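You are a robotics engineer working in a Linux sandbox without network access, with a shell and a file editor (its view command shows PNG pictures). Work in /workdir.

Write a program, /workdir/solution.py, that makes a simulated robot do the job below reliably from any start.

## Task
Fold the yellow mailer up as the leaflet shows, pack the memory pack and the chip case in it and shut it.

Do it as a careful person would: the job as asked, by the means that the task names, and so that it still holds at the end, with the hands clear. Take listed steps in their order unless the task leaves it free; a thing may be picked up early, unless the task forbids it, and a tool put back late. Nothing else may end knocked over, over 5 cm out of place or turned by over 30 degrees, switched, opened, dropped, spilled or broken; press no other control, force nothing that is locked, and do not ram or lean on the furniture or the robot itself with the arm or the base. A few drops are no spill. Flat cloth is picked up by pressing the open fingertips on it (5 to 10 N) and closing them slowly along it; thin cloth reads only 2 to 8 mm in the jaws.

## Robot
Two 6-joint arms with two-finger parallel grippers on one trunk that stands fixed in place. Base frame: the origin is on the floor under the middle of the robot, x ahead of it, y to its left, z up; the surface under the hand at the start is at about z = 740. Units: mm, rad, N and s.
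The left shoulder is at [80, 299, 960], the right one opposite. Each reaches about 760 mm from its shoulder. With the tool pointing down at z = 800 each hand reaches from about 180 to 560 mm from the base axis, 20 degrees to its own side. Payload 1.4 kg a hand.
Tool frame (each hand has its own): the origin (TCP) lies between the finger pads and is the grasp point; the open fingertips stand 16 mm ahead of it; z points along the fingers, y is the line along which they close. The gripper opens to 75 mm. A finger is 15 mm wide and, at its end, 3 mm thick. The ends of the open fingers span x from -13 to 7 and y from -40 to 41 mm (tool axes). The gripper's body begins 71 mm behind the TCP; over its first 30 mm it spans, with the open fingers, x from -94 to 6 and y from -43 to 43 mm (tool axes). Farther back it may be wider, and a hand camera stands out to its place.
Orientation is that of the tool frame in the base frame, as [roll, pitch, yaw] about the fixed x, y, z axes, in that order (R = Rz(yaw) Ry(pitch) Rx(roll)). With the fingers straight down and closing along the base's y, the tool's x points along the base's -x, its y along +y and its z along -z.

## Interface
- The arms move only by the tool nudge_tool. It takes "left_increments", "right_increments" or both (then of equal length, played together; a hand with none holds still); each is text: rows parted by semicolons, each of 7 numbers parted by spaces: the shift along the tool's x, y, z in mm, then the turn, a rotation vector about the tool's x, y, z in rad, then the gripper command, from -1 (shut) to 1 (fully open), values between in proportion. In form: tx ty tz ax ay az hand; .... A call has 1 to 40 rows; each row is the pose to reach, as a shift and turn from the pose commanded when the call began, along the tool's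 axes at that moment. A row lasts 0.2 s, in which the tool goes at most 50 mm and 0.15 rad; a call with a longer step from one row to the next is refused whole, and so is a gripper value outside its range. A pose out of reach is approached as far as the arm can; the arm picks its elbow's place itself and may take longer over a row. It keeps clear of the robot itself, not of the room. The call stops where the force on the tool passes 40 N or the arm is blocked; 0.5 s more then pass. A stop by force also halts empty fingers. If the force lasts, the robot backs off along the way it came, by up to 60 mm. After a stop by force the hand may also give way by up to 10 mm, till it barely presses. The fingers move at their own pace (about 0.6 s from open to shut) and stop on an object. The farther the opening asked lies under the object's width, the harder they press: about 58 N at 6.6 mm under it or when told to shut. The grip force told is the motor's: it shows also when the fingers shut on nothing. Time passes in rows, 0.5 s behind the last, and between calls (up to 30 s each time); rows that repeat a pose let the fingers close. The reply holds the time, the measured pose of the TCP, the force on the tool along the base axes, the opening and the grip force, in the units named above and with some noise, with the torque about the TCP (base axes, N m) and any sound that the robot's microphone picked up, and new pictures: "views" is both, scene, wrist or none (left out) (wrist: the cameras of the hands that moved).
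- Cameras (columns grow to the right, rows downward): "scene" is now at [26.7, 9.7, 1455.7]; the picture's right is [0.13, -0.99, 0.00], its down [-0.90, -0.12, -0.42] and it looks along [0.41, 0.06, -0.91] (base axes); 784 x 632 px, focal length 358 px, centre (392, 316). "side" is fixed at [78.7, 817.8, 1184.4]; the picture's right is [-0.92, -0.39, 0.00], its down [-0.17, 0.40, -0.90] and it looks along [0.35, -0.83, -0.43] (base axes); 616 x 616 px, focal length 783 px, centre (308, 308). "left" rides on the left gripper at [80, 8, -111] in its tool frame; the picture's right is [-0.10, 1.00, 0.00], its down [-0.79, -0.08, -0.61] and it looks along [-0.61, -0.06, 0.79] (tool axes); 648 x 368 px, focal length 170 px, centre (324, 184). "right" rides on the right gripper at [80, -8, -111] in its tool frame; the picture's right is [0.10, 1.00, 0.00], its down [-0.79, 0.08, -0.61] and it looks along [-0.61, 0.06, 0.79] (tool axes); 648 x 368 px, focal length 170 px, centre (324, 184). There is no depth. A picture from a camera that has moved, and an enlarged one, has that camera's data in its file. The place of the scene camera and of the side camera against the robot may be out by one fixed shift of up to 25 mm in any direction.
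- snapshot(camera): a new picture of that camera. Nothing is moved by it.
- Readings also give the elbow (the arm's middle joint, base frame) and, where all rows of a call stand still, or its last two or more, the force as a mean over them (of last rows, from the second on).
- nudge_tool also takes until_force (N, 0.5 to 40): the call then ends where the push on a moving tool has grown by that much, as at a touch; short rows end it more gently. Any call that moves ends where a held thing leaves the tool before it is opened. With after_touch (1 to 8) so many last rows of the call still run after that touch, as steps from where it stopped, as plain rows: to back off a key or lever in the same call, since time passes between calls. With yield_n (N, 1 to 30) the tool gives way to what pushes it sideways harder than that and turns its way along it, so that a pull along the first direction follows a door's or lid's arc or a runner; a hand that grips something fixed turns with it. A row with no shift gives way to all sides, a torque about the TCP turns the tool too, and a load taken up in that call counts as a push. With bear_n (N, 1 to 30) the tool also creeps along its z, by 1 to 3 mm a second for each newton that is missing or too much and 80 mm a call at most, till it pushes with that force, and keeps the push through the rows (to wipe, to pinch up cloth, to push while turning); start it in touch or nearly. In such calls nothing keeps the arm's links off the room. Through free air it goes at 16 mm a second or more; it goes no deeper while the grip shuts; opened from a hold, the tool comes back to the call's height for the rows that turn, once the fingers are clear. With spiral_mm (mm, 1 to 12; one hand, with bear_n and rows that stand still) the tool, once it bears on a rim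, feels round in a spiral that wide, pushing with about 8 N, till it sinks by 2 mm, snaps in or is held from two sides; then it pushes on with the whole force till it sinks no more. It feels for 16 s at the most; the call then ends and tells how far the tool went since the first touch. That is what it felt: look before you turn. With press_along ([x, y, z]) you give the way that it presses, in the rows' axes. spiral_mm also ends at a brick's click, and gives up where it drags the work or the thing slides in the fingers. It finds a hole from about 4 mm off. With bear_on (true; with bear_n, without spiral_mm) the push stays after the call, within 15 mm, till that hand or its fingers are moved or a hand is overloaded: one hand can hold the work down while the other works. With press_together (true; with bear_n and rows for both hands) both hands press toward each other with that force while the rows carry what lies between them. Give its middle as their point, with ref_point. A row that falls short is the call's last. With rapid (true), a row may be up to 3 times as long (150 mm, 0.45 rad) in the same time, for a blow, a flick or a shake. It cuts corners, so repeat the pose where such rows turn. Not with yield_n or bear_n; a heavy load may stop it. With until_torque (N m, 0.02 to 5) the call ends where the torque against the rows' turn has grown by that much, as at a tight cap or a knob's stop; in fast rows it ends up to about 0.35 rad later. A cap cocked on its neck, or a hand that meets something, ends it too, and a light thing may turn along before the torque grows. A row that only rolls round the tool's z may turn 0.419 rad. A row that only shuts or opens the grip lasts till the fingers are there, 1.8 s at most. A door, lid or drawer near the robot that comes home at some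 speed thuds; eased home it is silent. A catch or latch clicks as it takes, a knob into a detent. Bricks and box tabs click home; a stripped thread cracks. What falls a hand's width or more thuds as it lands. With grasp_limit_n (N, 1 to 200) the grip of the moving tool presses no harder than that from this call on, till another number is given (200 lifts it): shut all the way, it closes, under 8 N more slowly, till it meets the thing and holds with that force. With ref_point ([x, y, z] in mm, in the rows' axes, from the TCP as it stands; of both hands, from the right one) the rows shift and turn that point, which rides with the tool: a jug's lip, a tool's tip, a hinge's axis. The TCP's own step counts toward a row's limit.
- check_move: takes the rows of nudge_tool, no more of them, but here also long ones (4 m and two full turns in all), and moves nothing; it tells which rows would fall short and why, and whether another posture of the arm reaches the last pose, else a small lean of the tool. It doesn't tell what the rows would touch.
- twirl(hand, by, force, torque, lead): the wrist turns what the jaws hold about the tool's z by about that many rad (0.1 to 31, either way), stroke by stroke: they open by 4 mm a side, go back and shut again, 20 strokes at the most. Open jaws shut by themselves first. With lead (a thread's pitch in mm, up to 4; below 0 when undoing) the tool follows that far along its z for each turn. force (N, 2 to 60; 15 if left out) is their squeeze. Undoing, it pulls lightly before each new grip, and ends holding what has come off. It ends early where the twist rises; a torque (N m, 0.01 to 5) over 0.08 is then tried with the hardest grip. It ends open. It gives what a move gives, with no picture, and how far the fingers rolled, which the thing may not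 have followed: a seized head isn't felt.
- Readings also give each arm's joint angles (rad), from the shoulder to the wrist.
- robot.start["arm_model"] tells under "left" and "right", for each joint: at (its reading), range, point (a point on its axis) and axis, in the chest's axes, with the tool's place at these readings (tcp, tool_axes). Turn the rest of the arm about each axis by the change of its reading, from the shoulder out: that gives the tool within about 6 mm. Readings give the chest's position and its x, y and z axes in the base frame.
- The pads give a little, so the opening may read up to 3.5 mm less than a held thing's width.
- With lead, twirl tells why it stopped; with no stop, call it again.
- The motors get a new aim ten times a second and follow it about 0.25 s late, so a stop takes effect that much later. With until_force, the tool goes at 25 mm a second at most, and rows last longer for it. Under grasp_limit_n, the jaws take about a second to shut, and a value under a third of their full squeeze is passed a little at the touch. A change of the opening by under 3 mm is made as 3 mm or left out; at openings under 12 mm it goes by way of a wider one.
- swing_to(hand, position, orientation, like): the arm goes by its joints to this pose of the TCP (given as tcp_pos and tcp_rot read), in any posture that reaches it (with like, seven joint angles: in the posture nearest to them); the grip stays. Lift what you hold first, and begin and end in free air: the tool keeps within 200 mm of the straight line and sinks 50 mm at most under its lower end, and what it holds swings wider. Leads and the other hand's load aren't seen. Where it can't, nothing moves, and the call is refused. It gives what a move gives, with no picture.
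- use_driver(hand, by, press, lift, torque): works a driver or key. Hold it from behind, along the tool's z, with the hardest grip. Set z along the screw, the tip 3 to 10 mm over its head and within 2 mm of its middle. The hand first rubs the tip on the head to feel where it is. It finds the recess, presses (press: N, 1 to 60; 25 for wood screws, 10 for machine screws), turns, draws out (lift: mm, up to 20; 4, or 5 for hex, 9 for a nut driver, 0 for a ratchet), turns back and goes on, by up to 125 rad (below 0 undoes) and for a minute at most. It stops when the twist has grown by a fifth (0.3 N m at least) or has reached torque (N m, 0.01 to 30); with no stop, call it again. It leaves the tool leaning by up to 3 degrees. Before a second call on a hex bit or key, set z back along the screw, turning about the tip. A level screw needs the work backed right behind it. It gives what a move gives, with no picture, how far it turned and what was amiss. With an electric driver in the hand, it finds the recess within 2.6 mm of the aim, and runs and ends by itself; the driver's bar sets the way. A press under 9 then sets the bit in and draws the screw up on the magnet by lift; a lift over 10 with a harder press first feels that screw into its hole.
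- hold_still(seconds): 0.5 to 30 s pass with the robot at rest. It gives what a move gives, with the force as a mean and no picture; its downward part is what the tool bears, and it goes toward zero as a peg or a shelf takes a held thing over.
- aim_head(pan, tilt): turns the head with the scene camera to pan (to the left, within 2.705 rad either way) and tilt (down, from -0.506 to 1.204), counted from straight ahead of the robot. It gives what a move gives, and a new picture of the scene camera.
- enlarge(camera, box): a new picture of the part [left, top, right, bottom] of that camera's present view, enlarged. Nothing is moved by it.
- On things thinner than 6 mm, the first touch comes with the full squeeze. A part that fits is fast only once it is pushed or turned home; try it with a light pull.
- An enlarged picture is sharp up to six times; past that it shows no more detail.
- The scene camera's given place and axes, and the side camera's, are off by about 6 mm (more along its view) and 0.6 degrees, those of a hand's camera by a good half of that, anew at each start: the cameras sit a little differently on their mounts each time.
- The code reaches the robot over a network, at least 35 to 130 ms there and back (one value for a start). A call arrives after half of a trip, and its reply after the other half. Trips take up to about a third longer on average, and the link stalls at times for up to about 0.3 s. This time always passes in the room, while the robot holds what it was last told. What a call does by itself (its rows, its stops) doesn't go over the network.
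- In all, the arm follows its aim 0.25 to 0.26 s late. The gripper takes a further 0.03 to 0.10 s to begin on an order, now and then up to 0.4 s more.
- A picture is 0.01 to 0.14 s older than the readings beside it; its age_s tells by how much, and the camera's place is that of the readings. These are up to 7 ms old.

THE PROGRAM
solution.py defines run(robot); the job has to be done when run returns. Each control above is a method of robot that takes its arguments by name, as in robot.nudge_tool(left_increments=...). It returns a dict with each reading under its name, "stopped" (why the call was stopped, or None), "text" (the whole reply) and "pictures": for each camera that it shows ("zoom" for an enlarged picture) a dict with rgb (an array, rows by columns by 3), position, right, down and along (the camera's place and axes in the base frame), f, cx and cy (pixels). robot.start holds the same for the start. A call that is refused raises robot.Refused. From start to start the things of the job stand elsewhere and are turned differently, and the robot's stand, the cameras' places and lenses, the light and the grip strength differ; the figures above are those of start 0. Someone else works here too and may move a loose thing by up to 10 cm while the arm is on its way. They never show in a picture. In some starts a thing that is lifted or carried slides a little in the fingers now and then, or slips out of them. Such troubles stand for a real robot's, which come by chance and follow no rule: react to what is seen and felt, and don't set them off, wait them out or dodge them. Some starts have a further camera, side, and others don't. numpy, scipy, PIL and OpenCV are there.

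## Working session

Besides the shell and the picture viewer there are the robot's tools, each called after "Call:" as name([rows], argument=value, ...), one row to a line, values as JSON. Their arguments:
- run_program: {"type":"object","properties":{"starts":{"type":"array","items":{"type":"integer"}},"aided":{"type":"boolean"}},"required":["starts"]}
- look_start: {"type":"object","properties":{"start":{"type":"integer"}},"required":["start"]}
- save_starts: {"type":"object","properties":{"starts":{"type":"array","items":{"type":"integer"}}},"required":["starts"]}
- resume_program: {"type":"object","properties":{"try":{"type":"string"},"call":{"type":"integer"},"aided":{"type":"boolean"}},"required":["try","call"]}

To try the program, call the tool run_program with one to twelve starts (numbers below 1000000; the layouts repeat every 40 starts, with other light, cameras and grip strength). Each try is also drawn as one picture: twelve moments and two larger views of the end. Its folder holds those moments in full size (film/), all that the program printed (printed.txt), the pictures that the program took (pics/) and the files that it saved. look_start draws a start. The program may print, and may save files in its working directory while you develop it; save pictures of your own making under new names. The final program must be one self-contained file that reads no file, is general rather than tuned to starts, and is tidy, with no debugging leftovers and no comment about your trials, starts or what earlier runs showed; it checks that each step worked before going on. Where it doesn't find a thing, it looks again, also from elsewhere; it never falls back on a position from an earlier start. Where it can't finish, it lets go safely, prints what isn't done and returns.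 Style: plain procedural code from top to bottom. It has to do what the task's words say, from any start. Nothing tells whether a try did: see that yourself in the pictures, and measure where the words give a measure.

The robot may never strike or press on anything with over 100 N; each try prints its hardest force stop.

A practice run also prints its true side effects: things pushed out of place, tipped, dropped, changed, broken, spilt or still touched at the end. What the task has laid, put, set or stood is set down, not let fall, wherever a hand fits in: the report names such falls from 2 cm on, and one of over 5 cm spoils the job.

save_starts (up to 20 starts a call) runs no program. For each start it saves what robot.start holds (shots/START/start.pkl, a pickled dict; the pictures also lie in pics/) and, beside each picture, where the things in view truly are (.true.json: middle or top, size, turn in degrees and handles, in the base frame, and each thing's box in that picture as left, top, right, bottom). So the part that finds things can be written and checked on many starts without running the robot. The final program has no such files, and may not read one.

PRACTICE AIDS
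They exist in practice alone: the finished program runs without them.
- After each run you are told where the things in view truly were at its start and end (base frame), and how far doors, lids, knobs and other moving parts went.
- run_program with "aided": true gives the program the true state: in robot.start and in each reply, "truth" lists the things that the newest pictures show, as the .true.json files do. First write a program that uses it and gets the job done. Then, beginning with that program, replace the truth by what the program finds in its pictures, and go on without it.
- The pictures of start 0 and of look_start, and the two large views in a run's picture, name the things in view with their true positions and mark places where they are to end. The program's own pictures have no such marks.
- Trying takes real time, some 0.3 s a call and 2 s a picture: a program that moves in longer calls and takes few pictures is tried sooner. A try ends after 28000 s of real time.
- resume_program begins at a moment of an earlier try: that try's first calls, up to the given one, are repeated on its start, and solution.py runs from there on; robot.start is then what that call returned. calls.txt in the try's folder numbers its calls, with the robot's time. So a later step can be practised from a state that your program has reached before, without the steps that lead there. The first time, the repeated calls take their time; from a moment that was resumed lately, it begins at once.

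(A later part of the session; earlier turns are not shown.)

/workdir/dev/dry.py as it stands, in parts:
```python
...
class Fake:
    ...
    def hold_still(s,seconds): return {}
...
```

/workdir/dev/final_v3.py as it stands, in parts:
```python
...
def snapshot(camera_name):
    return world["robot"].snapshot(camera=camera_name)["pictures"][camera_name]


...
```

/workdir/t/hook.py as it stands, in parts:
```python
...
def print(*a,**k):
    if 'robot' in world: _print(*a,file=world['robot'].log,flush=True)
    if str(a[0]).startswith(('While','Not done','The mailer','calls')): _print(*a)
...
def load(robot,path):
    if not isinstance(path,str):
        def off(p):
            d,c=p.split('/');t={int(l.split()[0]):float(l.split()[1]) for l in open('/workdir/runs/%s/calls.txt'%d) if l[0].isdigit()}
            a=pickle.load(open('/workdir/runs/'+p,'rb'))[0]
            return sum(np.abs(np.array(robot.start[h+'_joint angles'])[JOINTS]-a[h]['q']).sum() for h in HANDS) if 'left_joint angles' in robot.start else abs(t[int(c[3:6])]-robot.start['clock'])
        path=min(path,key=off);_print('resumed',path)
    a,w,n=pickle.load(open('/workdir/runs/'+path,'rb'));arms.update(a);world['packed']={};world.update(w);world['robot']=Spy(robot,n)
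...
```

View /tmp/ends.png

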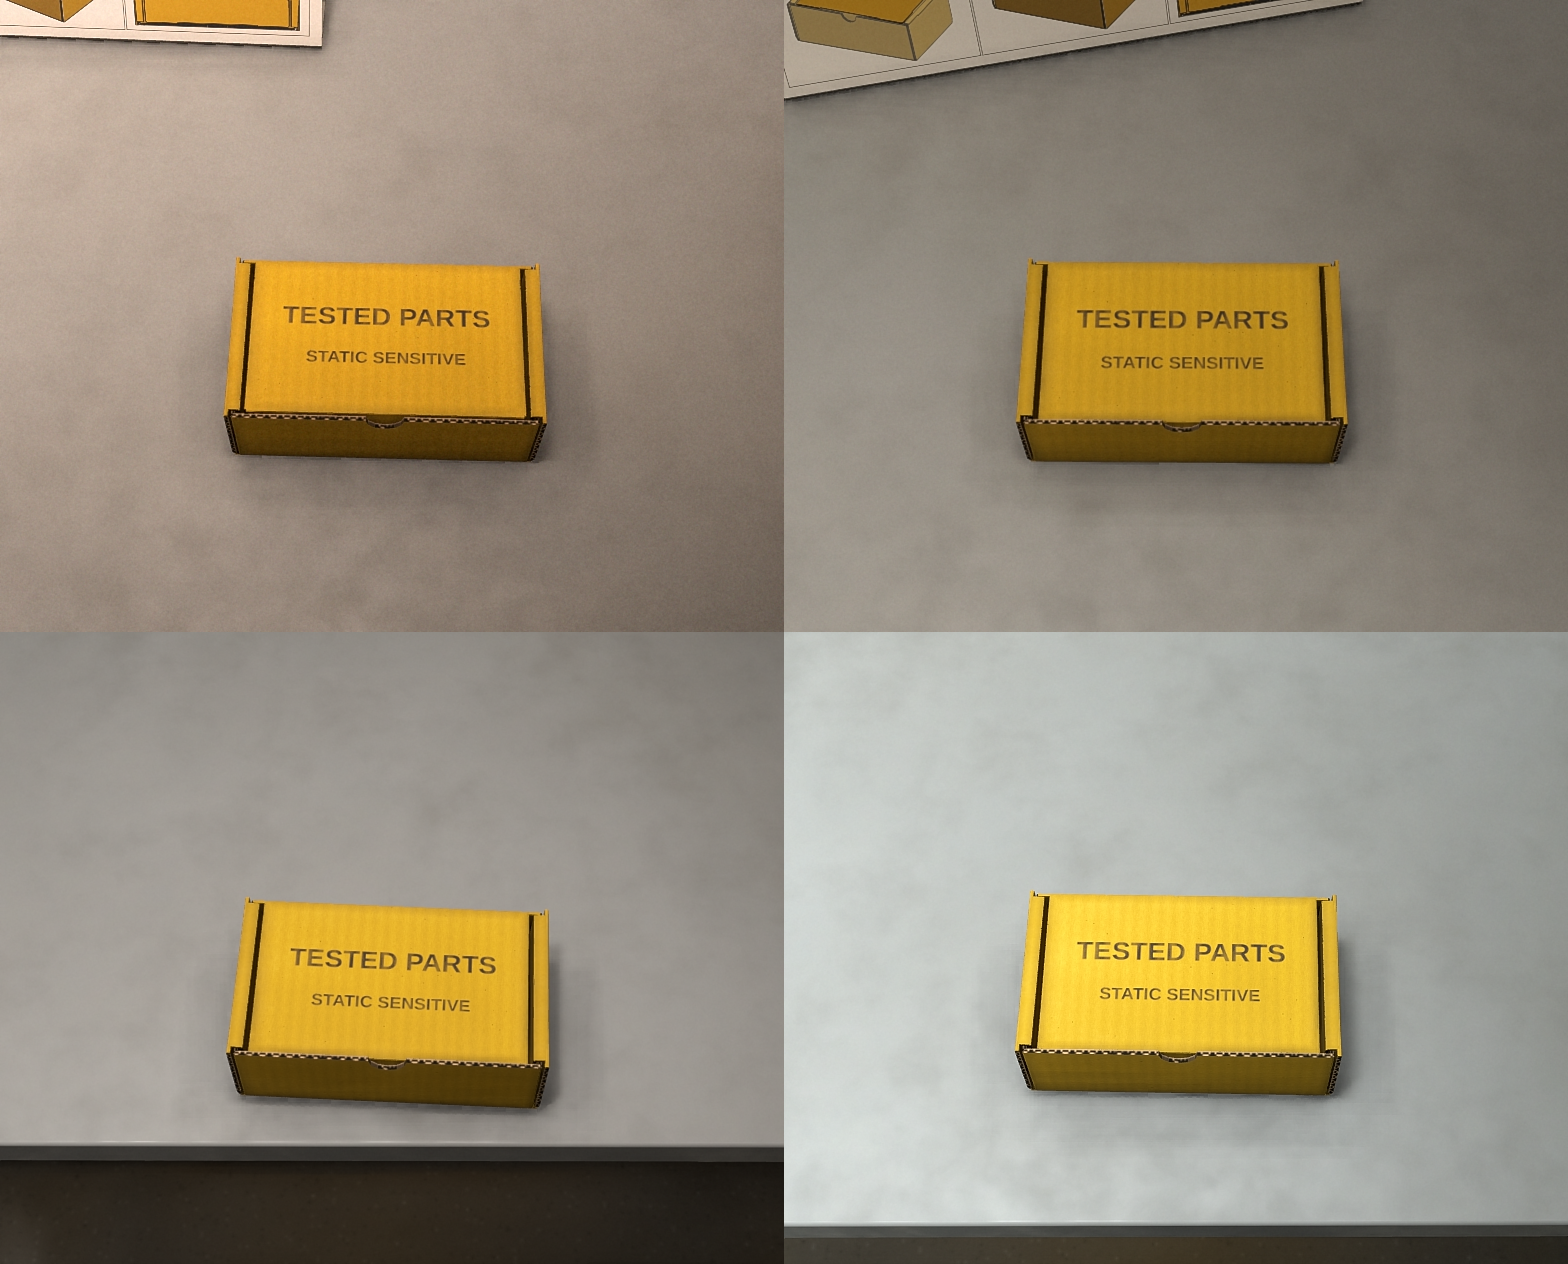

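```bash
cd /workdir; cat t/hook.py; cat t/tr.py
```

```text
# ================= dev only =================
import pickle,sys,os,time,traceback
np.set_printoptions(precision=1,suppress=True,linewidth=220)
TN={'front':'front wall','back':'back wall','lid':'lid','tuck':'tuck flap'}
for _h in HANDS: TN.update({_h+' front ear':_h+' front ear',_h+' back ear':_h+' back ear',_h+' wing':_h+' lid wing',_h+' outer':_h+' outer wall',_h+' top':_h+' wall top',_h+' inner':_h+' inner wall'})
CFG=dict(peek=False,resume=None,script=None)
class Spy:
    def __init__(s,r,n=0): s.r=r;s.n=n;s.start=r.start;s.Refused=r.Refused;s.last=None;s.truth={};s.clock=0;s.log=open('log.txt','w')
    def __getattr__(s,k):
        f=getattr(s.r,k)
        def g(**kw):
            o=f(**kw);s.n+=1;s.last=o;s.clock=o.get('clock',s.clock)
            for t in o.get('truth',[]): s.truth[t['name'].replace('yellow mailer','').strip()]=t
            if 'pictures' in o and o['pictures'] and 'truth' in o: world.setdefault('true folds',dict.fromkeys(PANELS,0)).update({n:s.truth[t]['now'] for n,t in TN.items() if t in s.truth and any(x['name'].endswith('mailer '+t) for x in o['truth'])})
            if k in('nudge_tool','hold_still'):
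                s.move=o
                ex=[l[:150] for l in o['text'].split('\n') if 'stops so far' not in l and not l.startswith(('clock','left_','right_','left joints','right joints','chest','head'))]
                if ex: print('   call',s.n,[f.name for f in traceback.extract_stack()[-9:-2] if f.name not in('send','play','move','go','run','attempt','carefully','<lambda>','w')][-2:],ex)
            return o
        return g
def ab(n): return ''.join(w[0] for w in n.split()) if ' ' in n else n[:2]
def fstr(f): return ' '.join('%s=%.0f'%(ab(n),v) for n,v in f.items() if abs(v)>1.5)
def true_box(T):
    P={'front wall':(0,-51.5),'back wall':(0,51.5),'left outer wall':(-90.8,0),'right outer wall':(90.8,0)}
    a=[P[n] for n in P if n in T]+[(0,0)];b=[T[n]['pivot'][:2] for n in P if n in T]+[T['']['centre'][:2]];y=T['']['yaw']
    for h in HANDS:
        if h+' inner wall' in T and abs(T[h+' outer wall']['now'] if h+' outer wall' in T else T[h+' inner wall']['pivot'][2]-741)<3: a.append((156.5*SIDE[h],0));b.append(T[h+' inner wall']['pivot'][:2])
    f=least_squares(lambda x:np.r_[(carry(flat_pose(*x),np.c_[a,np.zeros(len(a))])[:,:2]-b).ravel(),(x[2]-y)*1.],[*b[-1],y])
    return flat_pose(*f.x)
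_print=print
def print(*a,**k):
    if 'robot' in world: _print(*a,file=world['robot'].log,flush=True)
    if str(a[0]).startswith(('While','Not done','The mailer','calls')): _print(*a)
_rest=rest
def rest(*hands):
    if CFG['peek'] and world['robot'].n>100 and len(world.get('true camera',[])): snapshot('scene')
    _rest(*hands)
def t2w(): return world['camera']@inverse(world['true camera'])
def flatten(T,h=CARD/2): return flat_pose(*T[:2,3],yaw_of(T),h)
def true_state():
    T=world['robot'].truth;f=world['true folds']
    for h in HANDS:
        t=T.get(h+' wall top')
        if t and h+' outer wall' not in T: f[h+' outer']=float(np.degrees(np.arctan2(t['pivot'][2]-741.4,SIDE[h]*carry(inverse(true_box(T)),t['pivot'])[0]-90.8)))
    return flatten(t2w()@true_box(T)),dict(f),T['']['tilt'] if '' in T else 0
def true_item(name):
    t=world['robot'].truth.get(name)
    if t is None: return None
    return t2w()@twist([*t['centre'][:2],t['centre'][2]-ITEMS[name]['size'][2]/2,0,0,np.radians(t['yaw'])])
def record(kind,pic,**k):
    R=world['robot'];pickle.dump(dict(kind=kind,pic={a:b for a,b in pic.items() if a!='rgb'},png=cv2.imencode('.png',pic['rgb'])[1],doing=world.get('doing'),truth=dict(R.truth),t2w=t2w() if 'true camera' in world else None,camera=world['camera'],**k),open('rec_%03d.pkl'%R.n,'wb'))
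def save():
    R=world['robot'];w={k:v for k,v in world.items() if k not in('robot','last zoom','last snap')}
    pickle.dump((arms,w,R.n),open('ck_%03d.pkl'%R.n,'wb'))
def load(robot,path):
    if not isinstance(path,str):
        def off(p):
            d,c=p.split('/');t={int(l.split()[0]):float(l.split()[1]) for l in open('/workdir/runs/%s/calls.txt'%d) if l[0].isdigit()}
            a=pickle.load(open('/workdir/runs/'+p,'rb'))[0]
            return sum(np.abs(np.array(robot.start[h+'_joint angles'])[JOINTS]-a[h]['q']).sum() for h in HANDS) if 'left_joint angles' in robot.start else abs(t[int(c[3:6])]-robot.start['clock'])
        path=min(path,key=off);_print('resumed',path)
    a,w,n=pickle.load(open('/workdir/runs/'+path,'rb'));arms.update(a);world['packed']={};world.update(w);world['robot']=Spy(robot,n)
_find_blank=find_blank
def find_blank():
    _find_blank();R=world['robot']
    if R.truth: world['true camera']=true_box(R.truth)@inverse(world['box'])@world['camera']
    print('blank',world['box'][:2,3],'%.0f'%yaw_of(world['box']),'t2w',t2w()[:2,3] if R.truth else '')
_zoom_on=zoom_on
def zoom_on(*a):
    world['robot'].truth={};world['last zoom']=_zoom_on(*a);return world['last zoom']
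_snapshot=snapshot
def snapshot(c):
    world['robot'].truth={};world['last snap']=_snapshot(c);return world['last snap']
def model_corners(folds): return np.vstack([carry(M,np.c_[PANELS[n][3],np.zeros(len(PANELS[n][3]))]) for n,M in panel_poses(folds).items()])
def ZOOM(p=(0,0,50),s=150):
    z=zoom_on(inverse(world['camera'])@world['box'],np.array(p)+s*np.vstack([np.eye(3),-np.eye(3)]),0)
    if world['robot'].truth:
        B,f,t=true_state();print('   Z%d'%world['robot'].n,(inverse(world['box'])@B)[:2,3],'%.1f'%yaw_of(inverse(world['box'])@B),'tilt',t,fstr({n:v for n,v in f.items() if abs(v-world['folds'][n])>2 and(not CFG.get('only') or any(k in n for k in CFG['only']))}))
_look=look
def look(*h):
    R=world['robot'];prev=world['box'],dict(world['folds'])
    try: _look(*h)
    except Trouble: record('lost',world['last zoom'],prev=prev,handled=h,packed=world['packed']);raise
    B,f=world['box'],world['folds'];tb=tf=None;ex=''
    if '' in R.truth and 'true camera' in world:
        tb,tf,tilt=true_state();d=inverse(tb)@B;seen=[n for n in TN if TN[n] in R.truth]
        ex=' ERR '+('%.0f,%.0f,%.1f '%(*d[:2,3],yaw_of(d)) if not close(tb,B,2.6,1) else '')+' '.join('%s:%.0f'%(ab(n),tf[n]) for n in seen if abs(tf[n]-f[n])>(4 if n in('front','back','lid') else 20 if n.endswith(('top','inner')) else 10))+(' TILT%d'%tilt if tilt else '')
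    record('look',world['last zoom'],prev=prev,box=tb,folds=tf,handled=h,packed=dict(world['packed']),seen=(B,dict(f)));save()
    d=inverse(prev[0])@B
    print('L%d %ds [%s]'%(R.n,R.clock,world.get('doing')),B[:2,3],'%.1f'%yaw_of(B),'moved',d[:2,3],'%.1f'%yaw_of(d),fstr(f),ex if len(ex)>5 else '',flush=True)
_see_item=see_item;_match_item=match_item
def match_item(*a):
    o=_match_item(*a);world['contrast']=o[0];return o
def see_item(name,p,cam,middle,reach):
    T=_see_item(name,p,cam,middle,reach);W=true_item(name) if 'true camera' in world else None
    record('item',p,name=name,hand=reach not in(300,45),cam=cam,where=W,box=world['box'],middle=middle,reach=reach,seen=T)
    print('  item' if reach!=45 or T is None else '  packed',name,reach,'c%.2f'%world['contrast'],*([] if T is None else [(T if reach!=45 else inverse(world['box'])@T)[:2,3],'%.0f'%yaw_of(T)]),*([] if T is None or W is None else ['err',(T-W)[:2,3]]))
    return T
_check_hold=check_hold
def check_hold(name):
    h=ITEMS[name]['hand']
    if 'truth' in world['robot'].start:
        p=snapshot(h);T=true_item(name);record('hold',p,name=name,hand=h,cam=tip(h)@arms[h]['mount'],tip=tip(h),mount=arms[h]['mount'],where=T,gap=arms[h]['gap'])
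        print('  hold',name,arms[h]['gap'],None if T is None else (inverse(tip(h))@T)[:3,3],'tilt',world['robot'].truth.get(name,{}).get('tilt'))
    _check_hold(name)
def report(*hs):
    for h in hs:
        a=arms[h];B=inverse(world['box']);m=world['robot'].move
        print('   ',h,'goal',(B@tip_at(a,a['goal']))[:3,3],'is',(B@tip(h))[:3,3],'F',B[:3,:3]@m[h+'_contact_force'],'gap',a['gap'],m[h+'_finger_force'])
_run=run;_set_up_arms=set_up_arms
def run(robot):
    if CFG['resume']:
        load(robot,CFG['resume']);CFG['script']()
    else: _run(Spy(robot))
    print('calls',world['robot'].n,'clock',world['robot'].clock,'clicks',world['clicks'])
_play=play
def play(paths,repeats=1,**o):
    _play(paths,repeats,**o)
    if CFG.get('trace'):
        fr=[f for f in traceback.extract_stack() if f.name not in('play','move','go','follow','swing','grip','pin','approach','leave','rest','settle','w','_go')][-1]
        if CFG['trace'] is not True and fr.name not in CFG['trace'] and not CFG['resume']: return
        print('T%d %s:%d'%(world['robot'].n,fr.name,fr.lineno));report(*paths)
        if CFG['trace'] is True or fr.name in CFG['trace']:
            ZOOM(*CFG.get('zoom',((0,0,50),150)))
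            if CFG.get('side') and 'side' in world['robot'].start['pictures']: world['robot'].enlarge(camera='side',box=CFG['side'])
_go=go
def go(hand,way,speed=120):
    if CFG.get('split') and traceback.extract_stack()[-2].name in CFG['split']:
        for w in way: _go(hand,[w],speed)
    else: _go(hand,way,speed)
# compact view of a traced log
import sys,re,glob
d=sorted(glob.glob('/workdir/runs/*_start*'))[-1] if len(sys.argv)<2 else sys.argv[1]
t=open(d+'/log.txt').read()
t=re.sub(r'\n\s+(left|right) goal',lambda m:' '+m[1][0]+' g',t);t=re.sub(r'\n\s+Z\d+',' |',t);t=t.replace(' tilt 0','');t=re.sub(r' +',' ',t).replace('[ ','[').replace(' ]',']')
print(d);print('\n'.join(l[:230] for l in t.split('\n')))
```

```bash
cd /workdir; for d in runs/125_*; do echo $d; tail -4 $d/printed.txt | cut -c1-400; done | head -80
```

```text
runs/125_start134
The mailer is folded, packed and shut.
calls 509 clock 1082.8 clicks 2
runs/125_start161
The mailer is folded, packed and shut.
calls 499 clock 1074.4 clicks 2
runs/125_start163
The mailer is folded, packed and shut.
calls 504 clock 1069.2 clicks 2
runs/125_start186
The mailer is folded, packed and shut.
calls 518 clock 1109.0 clicks 2
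runs/125_start195
The mailer is folded, packed and shut.
calls 544 clock 1151.7 clicks 2
runs/125_start199
While trying to put the chip case aside: the chip case is not in the hand.
The mailer is folded, packed and shut.
calls 581 clock 1204.8 clicks 2
runs/125_start201
The mailer is folded, packed and shut.
calls 520 clock 1084.9 clicks 2
runs/125_start205
The mailer is folded, packed and shut.
calls 629 clock 1346.2 clicks 2
runs/125_start208
The mailer is folded, packed and shut.
calls 505 clock 1081.0 clicks 2
runs/125_start209
The mailer is folded, packed and shut.
calls 500 clock 1056.2 clicks 2
runs/125_start211
The mailer is folded, packed and shut.
calls 487 clock 1010.2 clicks 2
runs/125_start217
The mailer is folded, packed and shut.
calls 476 clock 1058.3 clicks 2
```

```bash
cd /workdir; python3 - <<'E'
import pickle,glob
for d in sorted(glob.glob('runs/1[12]*_start*')):
    fs=sorted(glob.glob(d+'/rec_*.pkl'))
    if not fs: continue
    r=pickle.load(open(fs[-1],'rb'))
    if r.get('doing')!='shut the lid' or r['kind']!='look' or not r.get('folds'): continue
    T=r['truth']
    print(d, 'true lid %.1f back %.1f tuck %.1f'%(r['folds']['lid'],r['folds']['back'],r['folds']['tuck']),'seen lid %.1f back %.1f'%(r['seen'][1]['lid'],r['seen'][1]['back']), [T[k]['centre'][2] for k in T if 'wing' in k])
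E
sed -n '/^def look/,/^def /p' src/d_look.py; sed -n '/^def fit_/,/^def look/p' src/d_look.py | head -120
```

```text
runs/110_start18 true lid 54.5 back 91.2 tuck 58.3 seen lid 52.4 back 93.0 [811.0, 811.0]
runs/111_start18 true lid 91.5 back 91.2 tuck 88.1 seen lid 87.6 back 93.0 [777.0, 777.0]
runs/112_start40 true lid 91.4 back 91.3 tuck 88.2 seen lid 87.6 back 93.0 [777.0, 777.0]
runs/112_start41 true lid 91.4 back 91.2 tuck 88.2 seen lid 90.2 back 92.4 [777.0, 777.0]
runs/112_start42 true lid 91.4 back 91.2 tuck 88.2 seen lid 87.4 back 92.8 [777.0, 777.0]
runs/112_start51 true lid 91.4 back 91.2 tuck 88.1 seen lid 88.8 back 92.7 [777.0, 777.0]
runs/112_start66 true lid 91.4 back 91.3 tuck 88.2 seen lid 87.4 back 93.0 [777.0, 777.0]
runs/112_start73 true lid 91.4 back 91.3 tuck 88.2 seen lid 88.4 back 92.9 [777.0, 777.0]
runs/112_start75 true lid 91.4 back 91.2 tuck 88.1 seen lid 88.2 back 93.0 [777.0, 777.0]
runs/112_start77 true lid 91.4 back 91.3 tuck 88.2 seen lid 88.8 back 92.7 [777.0, 777.0]
runs/112_start78 true lid 91.4 back 91.2 tuck 88.1 seen lid 90.0 back 92.3 [777.0, 777.0]
runs/112_start79 true lid 91.4 back 91.3 tuck 88.2 seen lid 86.8 back 93.0 [777.0, 777.0]
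runs/113_start65 true lid 0.2 back 89.4 tuck 0.1 seen lid 86.4 back 93.0 [777.0, 777.0]
runs/113_start74 true lid -0.2 back 89.4 tuck 0.4 seen lid 87.6 back 93.0 [777.0, 777.0]
runs/113_start83 true lid -0.6 back 89.4 tuck 0.1 seen lid 90.0 back 92.3 [777.0, 777.0]
runs/113_start84 true lid 0.4 back 89.4 tuck 0.4 seen lid 86.2 back 92.9 [777.0, 777.0]
runs/113_start85 true lid -0.2 back 89.4 tuck 0.2 seen lid 88.0 back 92.9 [777.0, 777.0]
runs/113_start86 true lid 0.1 back 89.5 tuck 0.2 seen lid 87.6 back 93.0 [777.0, 777.0]
runs/113_start87 true lid 0.2 back 89.4 tuck 0.5 seen lid 88.8 back 93.0 [777.0, 777.0]
runs/113_start88 true lid 0.2 back 89.5 tuck 0.3 seen lid 87.6 back 92.6 [777.0, 777.0]
runs/113_start89 true lid 0.2 back 89.4 tuck 0.3 seen lid 87.6 back 92.9 [777.0, 777.0]
runs/113_start90 true lid 0.1 back 89.5 tuck 0.3 seen lid 88.8 back 92.5 [777.0, 777.0]
runs/113_start92 true lid 0.3 back 89.5 tuck 0.3 seen lid 87.4 back 93.0 [777.0, 777.0]
runs/113_start93 true lid -0.1 back 89.5 tuck 0.4 seen lid 87.6 back 93.0 [777.0, 777.0]
runs/118_start134 true lid -0.1 back 89.4 tuck 0.2 seen lid 87.6 back 92.9 [777.0, 777.0]
runs/118_start135 true lid 0.1 back 89.4 tuck 0.4 seen lid 88.0 back 93.0 [777.0, 777.0]
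runs/118_start140 true lid -0.1 back 89.4 tuck 0.4 seen lid 92.0 back 90.9 [777.0, 777.0]
runs/118_start141 true lid 0.3 back 89.4 tuck 0.2 seen lid 88.0 back 92.8 [777.0, 777.0]
runs/118_start28 true lid 0.2 back 89.5 tuck 0.4 seen lid 89.4 back 92.8 [777.0, 777.0]
runs/118_start29 true lid -0.1 back 89.5 tuck 0.3 seen lid 87.4 back 93.0 [777.0, 777.0]
runs/118_start30 true lid 0.5 back 89.4 tuck 0.4 seen lid 87.8 back 93.0 [777.0, 777.0]
runs/118_start31 true lid -0.2 back 89.4 tuck 0.3 seen lid 86.4 back 93.0 [777.0, 777.0]
runs/118_start32 true lid -0.4 back 89.5 tuck 0.4 seen lid 88.0 back 93.0 [777.0, 777.0]
runs/118_start36 true lid -0.2 back 89.5 tuck 0.3 seen lid 88.4 back 92.8 [777.0, 777.0]
runs/118_start85 true lid -0.2 back 89.5 tuck 0.3 seen lid 88.2 back 92.8 [777.0, 777.0]
runs/118_start87 true lid 0.0 back 89.5 tuck 0.3 seen lid 88.8 back 93.0 [777.0, 777.0]
runs/123_start134 true lid 73.1 back 91.2 tuck 102.2 seen lid 90.6 back 92.2 [777.0, 777.0]
runs/123_start160 true lid 70.5 back 91.3 tuck 116.1 seen lid 88.8 back 92.8 [777.0, 777.0]
runs/123_start161 true lid 72.4 back 91.3 tuck 102.6 seen lid 88.2 back 93.0 [777.0, 777.0]
runs/123_start162 true lid 72.2 back 91.3 tuck 102.7 seen lid 89.4 back 92.2 [777.0, 777.0]
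runs/123_start163 true lid 71.8 back 91.3 tuck 103.7 seen lid 90.6 back 90.5 [777.0, 777.0]
runs/123_start164 true lid 71.8 back 91.3 tuck 114.2 seen lid 85.6 back 93.0 [777.0, 777.0]
runs/123_start179 true lid 71.4 back 91.3 tuck 108.1 seen lid 87.4 back 92.8 [777.0, 777.0]
runs/123_start180 true lid 71.4 back 91.3 tuck 103.0 seen lid 87.6 back 92.9 [777.0, 777.0]
runs/123_start186 true lid 71.4 back 91.3 tuck 108.8 seen lid 87.6 back 93.0 [777.0, 777.0]
runs/123_start195 true lid 72.7 back 91.3 tuck 81.4 seen lid 51.6 back 92.7 [812.0, 812.0]
runs/123_start198 true lid 71.3 back 91.3 tuck 103.9 seen lid 87.0 back 93.0 [777.0, 777.0]
runs/123_start199 true lid 70.6 back 91.3 tuck 117.0 seen lid 88.8 back 92.9 [777.0, 777.0]
runs/124_start134 true lid 91.4 back 91.3 tuck 88.2 seen lid 88.2 back 92.9 [777.0, 777.0]
runs/125_start134 true lid 71.7 back 91.3 tuck 132.8 seen lid 89.4 back 92.3 [777.0, 777.0]
runs/125_start161 true lid 71.2 back 91.3 tuck 126.8 seen lid 88.0 back 93.0 [777.0, 777.0]
runs/125_start163 true lid 71.6 back 91.3 tuck 135.1 seen lid 88.0 back 92.9 [777.0, 777.0]
runs/125_start186 true lid 71.0 back 91.3 tuck 129.1 seen lid 87.8 back 93.0 [777.0, 777.0]
runs/125_start195 true lid 72.5 back 91.3 tuck 112.0 seen lid 87.6 back 93.0 [777.0, 777.0]
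runs/125_start199 true lid 71.4 back 91.3 tuck 135.8 seen lid 85.6 back 93.0 [777.0, 777.0]
runs/125_start201 true lid 69.3 back 91.3 tuck 124.7 seen lid 90.0 back 92.2 [777.0, 777.0]
runs/125_start205 true lid 72.6 back 91.3 tuck 134.0 seen lid 86.8 back 93.0 [777.0, 777.0]
runs/125_start208 true lid 72.9 back 91.1 tuck 143.0 seen lid 88.2 back 92.6 [777.0, 777.0]
runs/125_start209 true lid 73.0 back 91.3 tuck 129.0 seen lid 90.0 back 92.7 [777.0, 777.0]
runs/125_start211 true lid 72.3 back 91.3 tuck 138.6 seen lid 88.2 back 93.0 [777.0, 777.0]
runs/125_start217 true lid 71.2 back 91.3 tuck 131.1 seen lid 87.4 back 93.0 [777.0, 777.0]
def look(*handled):
    """See where the mailer is and how it is folded; the creases that were just handled may have changed freely."""
    firmness = [0, 0, 0] + [20 if name in handled else 200 for name in CREASES]
    for margin in (14, 14, 70, 30):
        box = world["box"]
        state = np.r_[box[:2, 3], yaw_of(box), [world["folds"][name] for name in CREASES]]
        corners = [carry(T, SLABS[name]) for name, T in panel_poses(world["folds"]).items()]
        room = [(u, v, z) for u in (-140, 140) for v, z in ((-125, 0), (80, 215))]
        picture = zoom_on(inverse(world["camera"]) @ box, np.vstack(corners + [room]), margin)
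        state, on_card = fit_mailer(picture, (state, np.array(firmness)))
        if on_card > 0.8:
            world["box"], folds = unpack(state)
            if close(box, world["box"], 25, 10):
                world["folds"] = folds
                return
    raise Trouble("the mailer is not to be made out")


# ---------------------------------------------------------------- seeing the items
# An item's frame has its origin under its middle and x along its length.

def item_corners(name):
def fit_mailer(picture, belief):
    """The state of the mailer that a picture shows, and the share of its drawing that lies on card."""
    coarse, medium, fine = (card_and_edges(picture, shrink) for shrink in (4, 2, 1))
    changes, found = small_changes(), []
    for state in (belief[0], scan_places(coarse, belief)):
        for _ in range(2):
            state = refine(coarse, scan_folds(coarse, state, belief), belief, (8, 4, 2), changes)
        found.append(state)
    state = max(found, key=lambda state: likeness(coarse, state, belief))
    state = refine(medium, scan_folds(medium, state, belief), belief, (2, 1, 1), changes)
    state = refine(fine, state, belief, (1, 0.5, 0.25), changes[:6])
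    return state, np.mean(fine["card"][draw_mailer(fine, state) > 0] > 0.5)


def look(*handled):
```

```bash
cd /workdir; cat src/d_look.py
```

```text
# ---------------------------------------------------------------- seeing the folded mailer
# A state of the mailer is its x, y and yaw and its folds. Drawings of many states are compared with the picture.

CREASES = list(PANELS)[1:]
SLABS = {name: np.array([(u, v, z) for z in (-CARD / 2, CARD / 2) for u, v in panel[3]])
         for name, panel in PANELS.items()}
FOLD_LIMITS = dict(front=(0, 100), back=(0, 93), lid=(-14, 94), tuck=(-10, 125), ear=(-24, 114), wing=(-8, 118),
                   outer=(0, 90), top=(0, 93), inner=(0, 120))
STATE_LIMITS = np.array([(-np.inf, np.inf)] * 3 + [FOLD_LIMITS[name.split()[-1]] for name in CREASES]).T
LID_SHAPES = [(lid, tuck) for lid in range(-6, 91, 6) for tuck in (0, 42, 88)]
FLAP_SHAPES = ([(outer, top, inner) for outer in range(0, 91, 10)
                for top, inner in ((0, 0), (12, 0), (25, 25), (42, 58))]
               + [(90, 91, 88), (90, 79, 100), (80, 62, 110), (70, 55, 85)])
LID_PRINT = np.array([[(u, v, -CARD / 2) for u, v in both_halves(line)]
                      for line in ([(60, 144.5), (60, 152.5)], [(45, 173), (45, 178.5)])])
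CROSS = cv2.getStructuringElement(cv2.MORPH_CROSS, (3, 3))


def unpack(state):
    return flat_pose(*state[:3]), dict(zip(CREASES, state[3:]), floor=0)


def draw_mailer(picture, state):
    """A picture of the mailer in which each panel's rim has an odd number and its face an even one."""
    box, folds = unpack(state)
    to_camera, layers = inverse(world["camera"]) @ box, []
    for k, (name, T) in enumerate(panel_poses(folds).items()):
        T = to_camera @ T
        middle = carry(T, SLABS[name].mean(0))
        pixels = project(picture, T, SLABS[name])
        depth = np.linalg.norm(middle) - 15 * name.endswith("inner")
        inside = int(T[:3, 2] @ middle < 0)
        layers += [(depth, 2 * k + 1, pixels), (depth, 2 * k + 2, pixels.reshape(2, -1, 2)[inside])]
        if name == "lid" and not inside:
            layers += [(depth, 2 * k + 1, line) for line in project(picture, T, LID_PRINT)]
    for name, T in world["packed"].items():
        corners = carry(T, item_corners(name))
        layers.append((np.linalg.norm(carry(to_camera, 12 * UP)), 0, project(picture, to_camera, corners)))
    numbers = np.zeros(picture["card"].shape, np.uint8)
    for _, number, pixels in sorted(layers, key=lambda layer: -layer[0]):
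        cv2.fillConvexPoly(numbers, cv2.convexHull((16 * pixels).astype(np.int32)), number, shift=4)
    return numbers


def card_and_edges(picture, shrink):
    """A smaller copy of a picture that tells how much each pixel looks like card, and like an edge on card."""
    rgb = cv2.GaussianBlur(picture["rgb"].astype(np.float32), (0, 0), 0.7)
    level = yellowness(rgb) / (rgb.max(2) + 10)
    table, card = np.percentile(level, [30, 96])
    level = np.clip((level - table) / max(0.2, 0.93 * card - table), 0, 1)
    slope = np.hypot(*np.gradient(np.log(rgb.sum(2) + 30)))
    edges = np.tanh(np.maximum(slope - 3 * np.median(slope), 0) / 0.06) * np.clip(4 * level - 0.6, 0, 1)
    # Only the strip of table between the robot's base plate and the leaflet's yellow pictures counts.
    strip = [(x, y, TABLE_Z) for y, x in both_halves([(700, 205), (700, FAR_LIMIT + 45)])]
    strip = project(picture, inverse(world["camera"]), strip).astype(np.int32)
    near = cv2.fillConvexPoly(np.zeros(level.shape), strip, 1)
    size = (rgb.shape[1] // shrink, rgb.shape[0] // shrink)
    images = dict(card=np.maximum(level, 1 - near), face=near * (2 * level - 1), rim=near * (level - 0.25),
                  edges=near * (edges - 0.05))
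    return {**{key: cv2.resize(image, size, interpolation=cv2.INTER_AREA) for key, image in images.items()},
            **{key: picture[key] / shrink for key in ("f", "cx", "cy")}}


def likeness(picture, state, belief):
    """How well a state of the mailer fits a picture and what is believed of it (a state, and how firmly)."""
    numbers = draw_mailer(picture, state)
    rims = (numbers & 1) > 0
    borders = cv2.morphologyEx(numbers, cv2.MORPH_GRADIENT, CROSS) > 0
    mm = 750 / picture["f"]
    area = picture["face"][(numbers > 0) & ~rims].sum() + picture["rim"][rims].sum()
    surprise = belief[1] @ np.log1p(np.abs(state - belief[0]) / 5)
    return area * mm ** 2 + 1.5 * mm * picture["edges"][borders].sum() - surprise


def small_changes():
    """Changes of a state that each move the card by about a millimetre; the first five move the whole of it."""
    one = dict(zip(["x", "y", "yaw"] + CREASES, np.eye(3 + len(CREASES))))
    changes = [one["x"], one["y"], 0.4 * one["yaw"], 0.4 * one["back"], one["x"] + 0.35 * one["back"] - one["front"]]
    for name in CREASES:
        changes.append(one[name] * (0.6 if name.endswith(("lid", "outer")) else 1.2))
        if PANELS[name][0] in CREASES and not name.endswith(("ear", "wing")):
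            changes.append(one[PANELS[name][0]] - one[name])
    return changes


def refine(picture, state, belief, sizes, changes):
    best = likeness(picture, state, belief)
    for size in sizes:
        for change in changes:
            for step in (size * change, -size * change):
                while (value := likeness(picture, trial := np.clip(state + step, *STATE_LIMITS), belief)) > best:
                    state, best = trial, value
    return state


def scan_folds(picture, state, belief):
    """Try each fold in turn through all of its range."""
    for k, name in enumerate(CREASES, 3):
        kind = name.split()[-1]
        if kind not in ("top", "inner"):
            shapes = dict(lid=LID_SHAPES, outer=FLAP_SHAPES).get(kind, np.arange(*STATE_LIMITS[:, k], 6)[:, None])
            trials = [state] + [np.r_[state[:k], shape, state[k + len(shape):]] for shape in shapes]
            state = max(trials, key=lambda trial: likeness(picture, trial, belief))
    return state


def scan_places(picture, belief):
    """Try the mailer, folded as it is believed to be, all over the picture and at many turns."""
    reach = min(picture["face"].shape) // 3
    padded = np.pad(picture["face"], reach).astype(np.float32)
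    spot = project(picture, inverse(world["camera"]), [*belief[0][:2], TABLE_Z + 50] + np.diag([1, 1, 0]))
    pixels_per_mm, trials = (spot[:2] - spot[2]).T, []
    for turn in range(-48, 49, 8):
        state = belief[0].copy()
        state[2] += turn
        shape = (draw_mailer(picture, state) > 0).astype(np.float32)
        _, value, _, best = cv2.minMaxLoc(cv2.matchTemplate(padded, shape, cv2.TM_CCORR))
        state[:2] += np.linalg.solve(pixels_per_mm, np.array(best) - reach)
        trials.append((value, state))
    trials.sort(key=lambda trial: -trial[0])
    found = [refine(picture, state, belief, (16, 8, 4), small_changes()[:3]) for _, state in trials[:3]]
    return max(found, key=lambda state: likeness(picture, state, belief))


def fit_mailer(picture, belief):
    """The state of the mailer that a picture shows, and the share of its drawing that lies on card."""
    coarse, medium, fine = (card_and_edges(picture, shrink) for shrink in (4, 2, 1))
    changes, found = small_changes(), []
    for state in (belief[0], scan_places(coarse, belief)):
        for _ in range(2):
            state = refine(coarse, scan_folds(coarse, state, belief), belief, (8, 4, 2), changes)
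        found.append(state)
    state = max(found, key=lambda state: likeness(coarse, state, belief))
    state = refine(medium, scan_folds(medium, state, belief), belief, (2, 1, 1), changes)
    state = refine(fine, state, belief, (1, 0.5, 0.25), changes[:6])
    return state, np.mean(fine["card"][draw_mailer(fine, state) > 0] > 0.5)


def look(*handled):
    """See where the mailer is and how it is folded; the creases that were just handled may have changed freely."""
    firmness = [0, 0, 0] + [20 if name in handled else 200 for name in CREASES]
    for margin in (14, 14, 70, 30):
        box = world["box"]
        state = np.r_[box[:2, 3], yaw_of(box), [world["folds"][name] for name in CREASES]]
        corners = [carry(T, SLABS[name]) for name, T in panel_poses(world["folds"]).items()]
        room = [(u, v, z) for u in (-140, 140) for v, z in ((-125, 0), (80, 215))]
        picture = zoom_on(inverse(world["camera"]) @ box, np.vstack(corners + [room]), margin)
        state, on_card = fit_mailer(picture, (state, np.array(firmness)))
        if on_card > 0.8:
            world["box"], folds = unpack(state)
            if close(box, world["box"], 25, 10):
                world["folds"] = folds
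                return
    raise Trouble("the mailer is not to be made out")


# ---------------------------------------------------------------- seeing the items
# An item's frame has its origin under its middle and x along its length.

def item_corners(name):
    length, width, height = ITEMS[name]["size"]
    return np.array([(x * length / 2, y * width / 2, z) for z in (0, height) for x in (-1, 1) for y in (-1, 1)])


def match_item(name, picture, camera, middle, reach, step, yaws):
    """The place near middle where an item's colour stands out most from its label and from what is around it."""
    length, width, height = ITEMS[name]["size"]
    half, count = int((length / 2 + 16) / step), int(reach / step)
    offsets = step * np.arange(-count - half, count + half + 1)
    x, y = np.meshgrid(offsets, offsets)
    colour = cv2.GaussianBlur(np.log(picture["rgb"] + 15.0) @ ITEMS[name]["tint"], (0, 0), 0.6)
    pixels = project(picture, inverse(camera), np.dstack([x, y, 0 * x + height]) + middle)
    view = sample(colour, pixels, np.median(colour)).astype(np.float32)
    x, y = (axis[count:-count, count:-count] for axis in (x, y))
    found = []
    for yaw in np.radians(yaws):
        along, across = np.abs(x * np.cos(yaw) + y * np.sin(yaw)), np.abs(y * np.cos(yaw) - x * np.sin(yaw))
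        label, top, wider = (np.clip(np.minimum(a - along, b - across) / step + 0.5, 0, 1) for a, b in (
            (0.35 * length, 6.7), (length / 2, width / 2), (length / 2 + 9, width / 2 + 9)))
        body, squares, label, around = (
            cv2.matchTemplate(image, np.float32(part / part.sum()), cv2.TM_CCORR)
            for image, part in ((view, top - label), (view ** 2, top - label), (view, label), (view, wider - top)))
        unevenness = np.sqrt(np.maximum(squares - body ** 2, 0))
        _, value, _, spot = cv2.minMaxLoc(np.minimum(body - label, 3 * (body - around)) - unevenness)
        found.append((value, twist([*(middle + [*(step * (np.array(spot) - count)), 0]), 0, 0, yaw])))
    return max(found, key=lambda item: item[0])


def see_item(name, picture, camera, middle, reach):
    """An item's frame if it lies within reach of middle, and at that height; else None."""
    _, rough = match_item(name, picture, camera, middle, reach, 3, np.arange(0, 180, 7.5))
    contrast, T = match_item(name, picture, camera, rough[:3, 3], 8, 0.7, yaw_of(rough) + np.arange(-8, 8.1))
    return T if contrast > ITEMS[name]["contrast"] else None


def see_item_from(hand, name, reach):
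    below = np.r_[tip(hand)[:2, 3], TABLE_Z]
    return see_item(name, snapshot(hand), tip(hand) @ arms[hand]["mount"], below, reach)


def find_item(name):
    """Look for an item on both sides of the table, first with the scene camera and then with the hands' cameras."""
    hands = (ITEMS[name]["hand"], OTHER[ITEMS[name]["hand"]])
    for hand in hands:
        middle = np.array([430, -280 * SIDE[hand], TABLE_Z])
        picture = zoom_on(inverse(world["camera"]), middle + [(-230, -290, 0), (-230, 290, 0), (250, 0, 0)], 0)
        if (where := see_item(name, picture, world["camera"], middle, 300)) is not None:
            return where
    for hand in hands:
        swing({hand: stance(hand, [330, 0, 170], leaning(10, -60, -90), jaws=OPEN, frame=WORK)})
        wait(0.5)
        where = see_item_from(hand, name, 230)
        rest(hand)
        if where is not None:
            return where
    raise Trouble("the %s is not to be seen" % name)


def is_packed(name):
    """Whether an item is seen to lie in the mailer, where it is then drawn."""
    place = carry(world["box"], ITEMS[name]["place"])
    picture = zoom_on(inverse(world["camera"]) @ world["box"], [(-110, -70, 0), (110, 70, 60)], 0)
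    where = see_item(name, picture, world["camera"], place, 45)
    if where is not None:
        world["packed"][name] = inverse(world["box"]) @ where
    return where is not None
```

```bash
cd /workdir
cat > solution.py <<'E'
import numpy as np
from scipy.spatial.transform import Rotation
def run(robot):
    def show(tag,box=(380,270,520,390)):
        o=robot.enlarge(camera='scene',box=list(box))
        print(tag,{t['name'].replace('yellow mailer ',''):(t.get('now'),t['centre']) for t in o['truth'] if any(k in t['name'] for k in('lid','tuck','front wall','back wall'))})
    def rep(o): print('  ',o['right_tcp_pos'],o['right_contact_force'],o['right_finger_gap'],o['stopped'])
    o=robot.hold_still(seconds=0.5);rep(o)
    show('pressing');robot.snapshot(camera='right');robot.snapshot(camera='left')
    if 'side' in robot.start.get('pictures',{}): robot.snapshot(camera='side')
    R=Rotation.from_euler('xyz',o['right_tcp_rot']).as_matrix()
    def mv(d,j,n=6):
        t=R.T@np.array(d,float)
        rep(robot.nudge_tool(right_increments=';'.join('%.2f %.2f %.2f 0 0 0 %.3f'%(*(t*min(1,(k+1)/n)),2*j/75-1) for k in range(n+2))))
    mv((0,0,50),44);show('lifted');robot.hold_still(seconds=5);show('5 s');robot.hold_still(seconds=20);show('25 s')
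    mv((12,0,0),0);mv((0,0,-50),0);robot.hold_still(seconds=3);show('pressed with shut jaws')
    mv((0,0,50),0);show('lifted');robot.hold_still(seconds=10);show('10 s')
E
```

```text
(no output)
```

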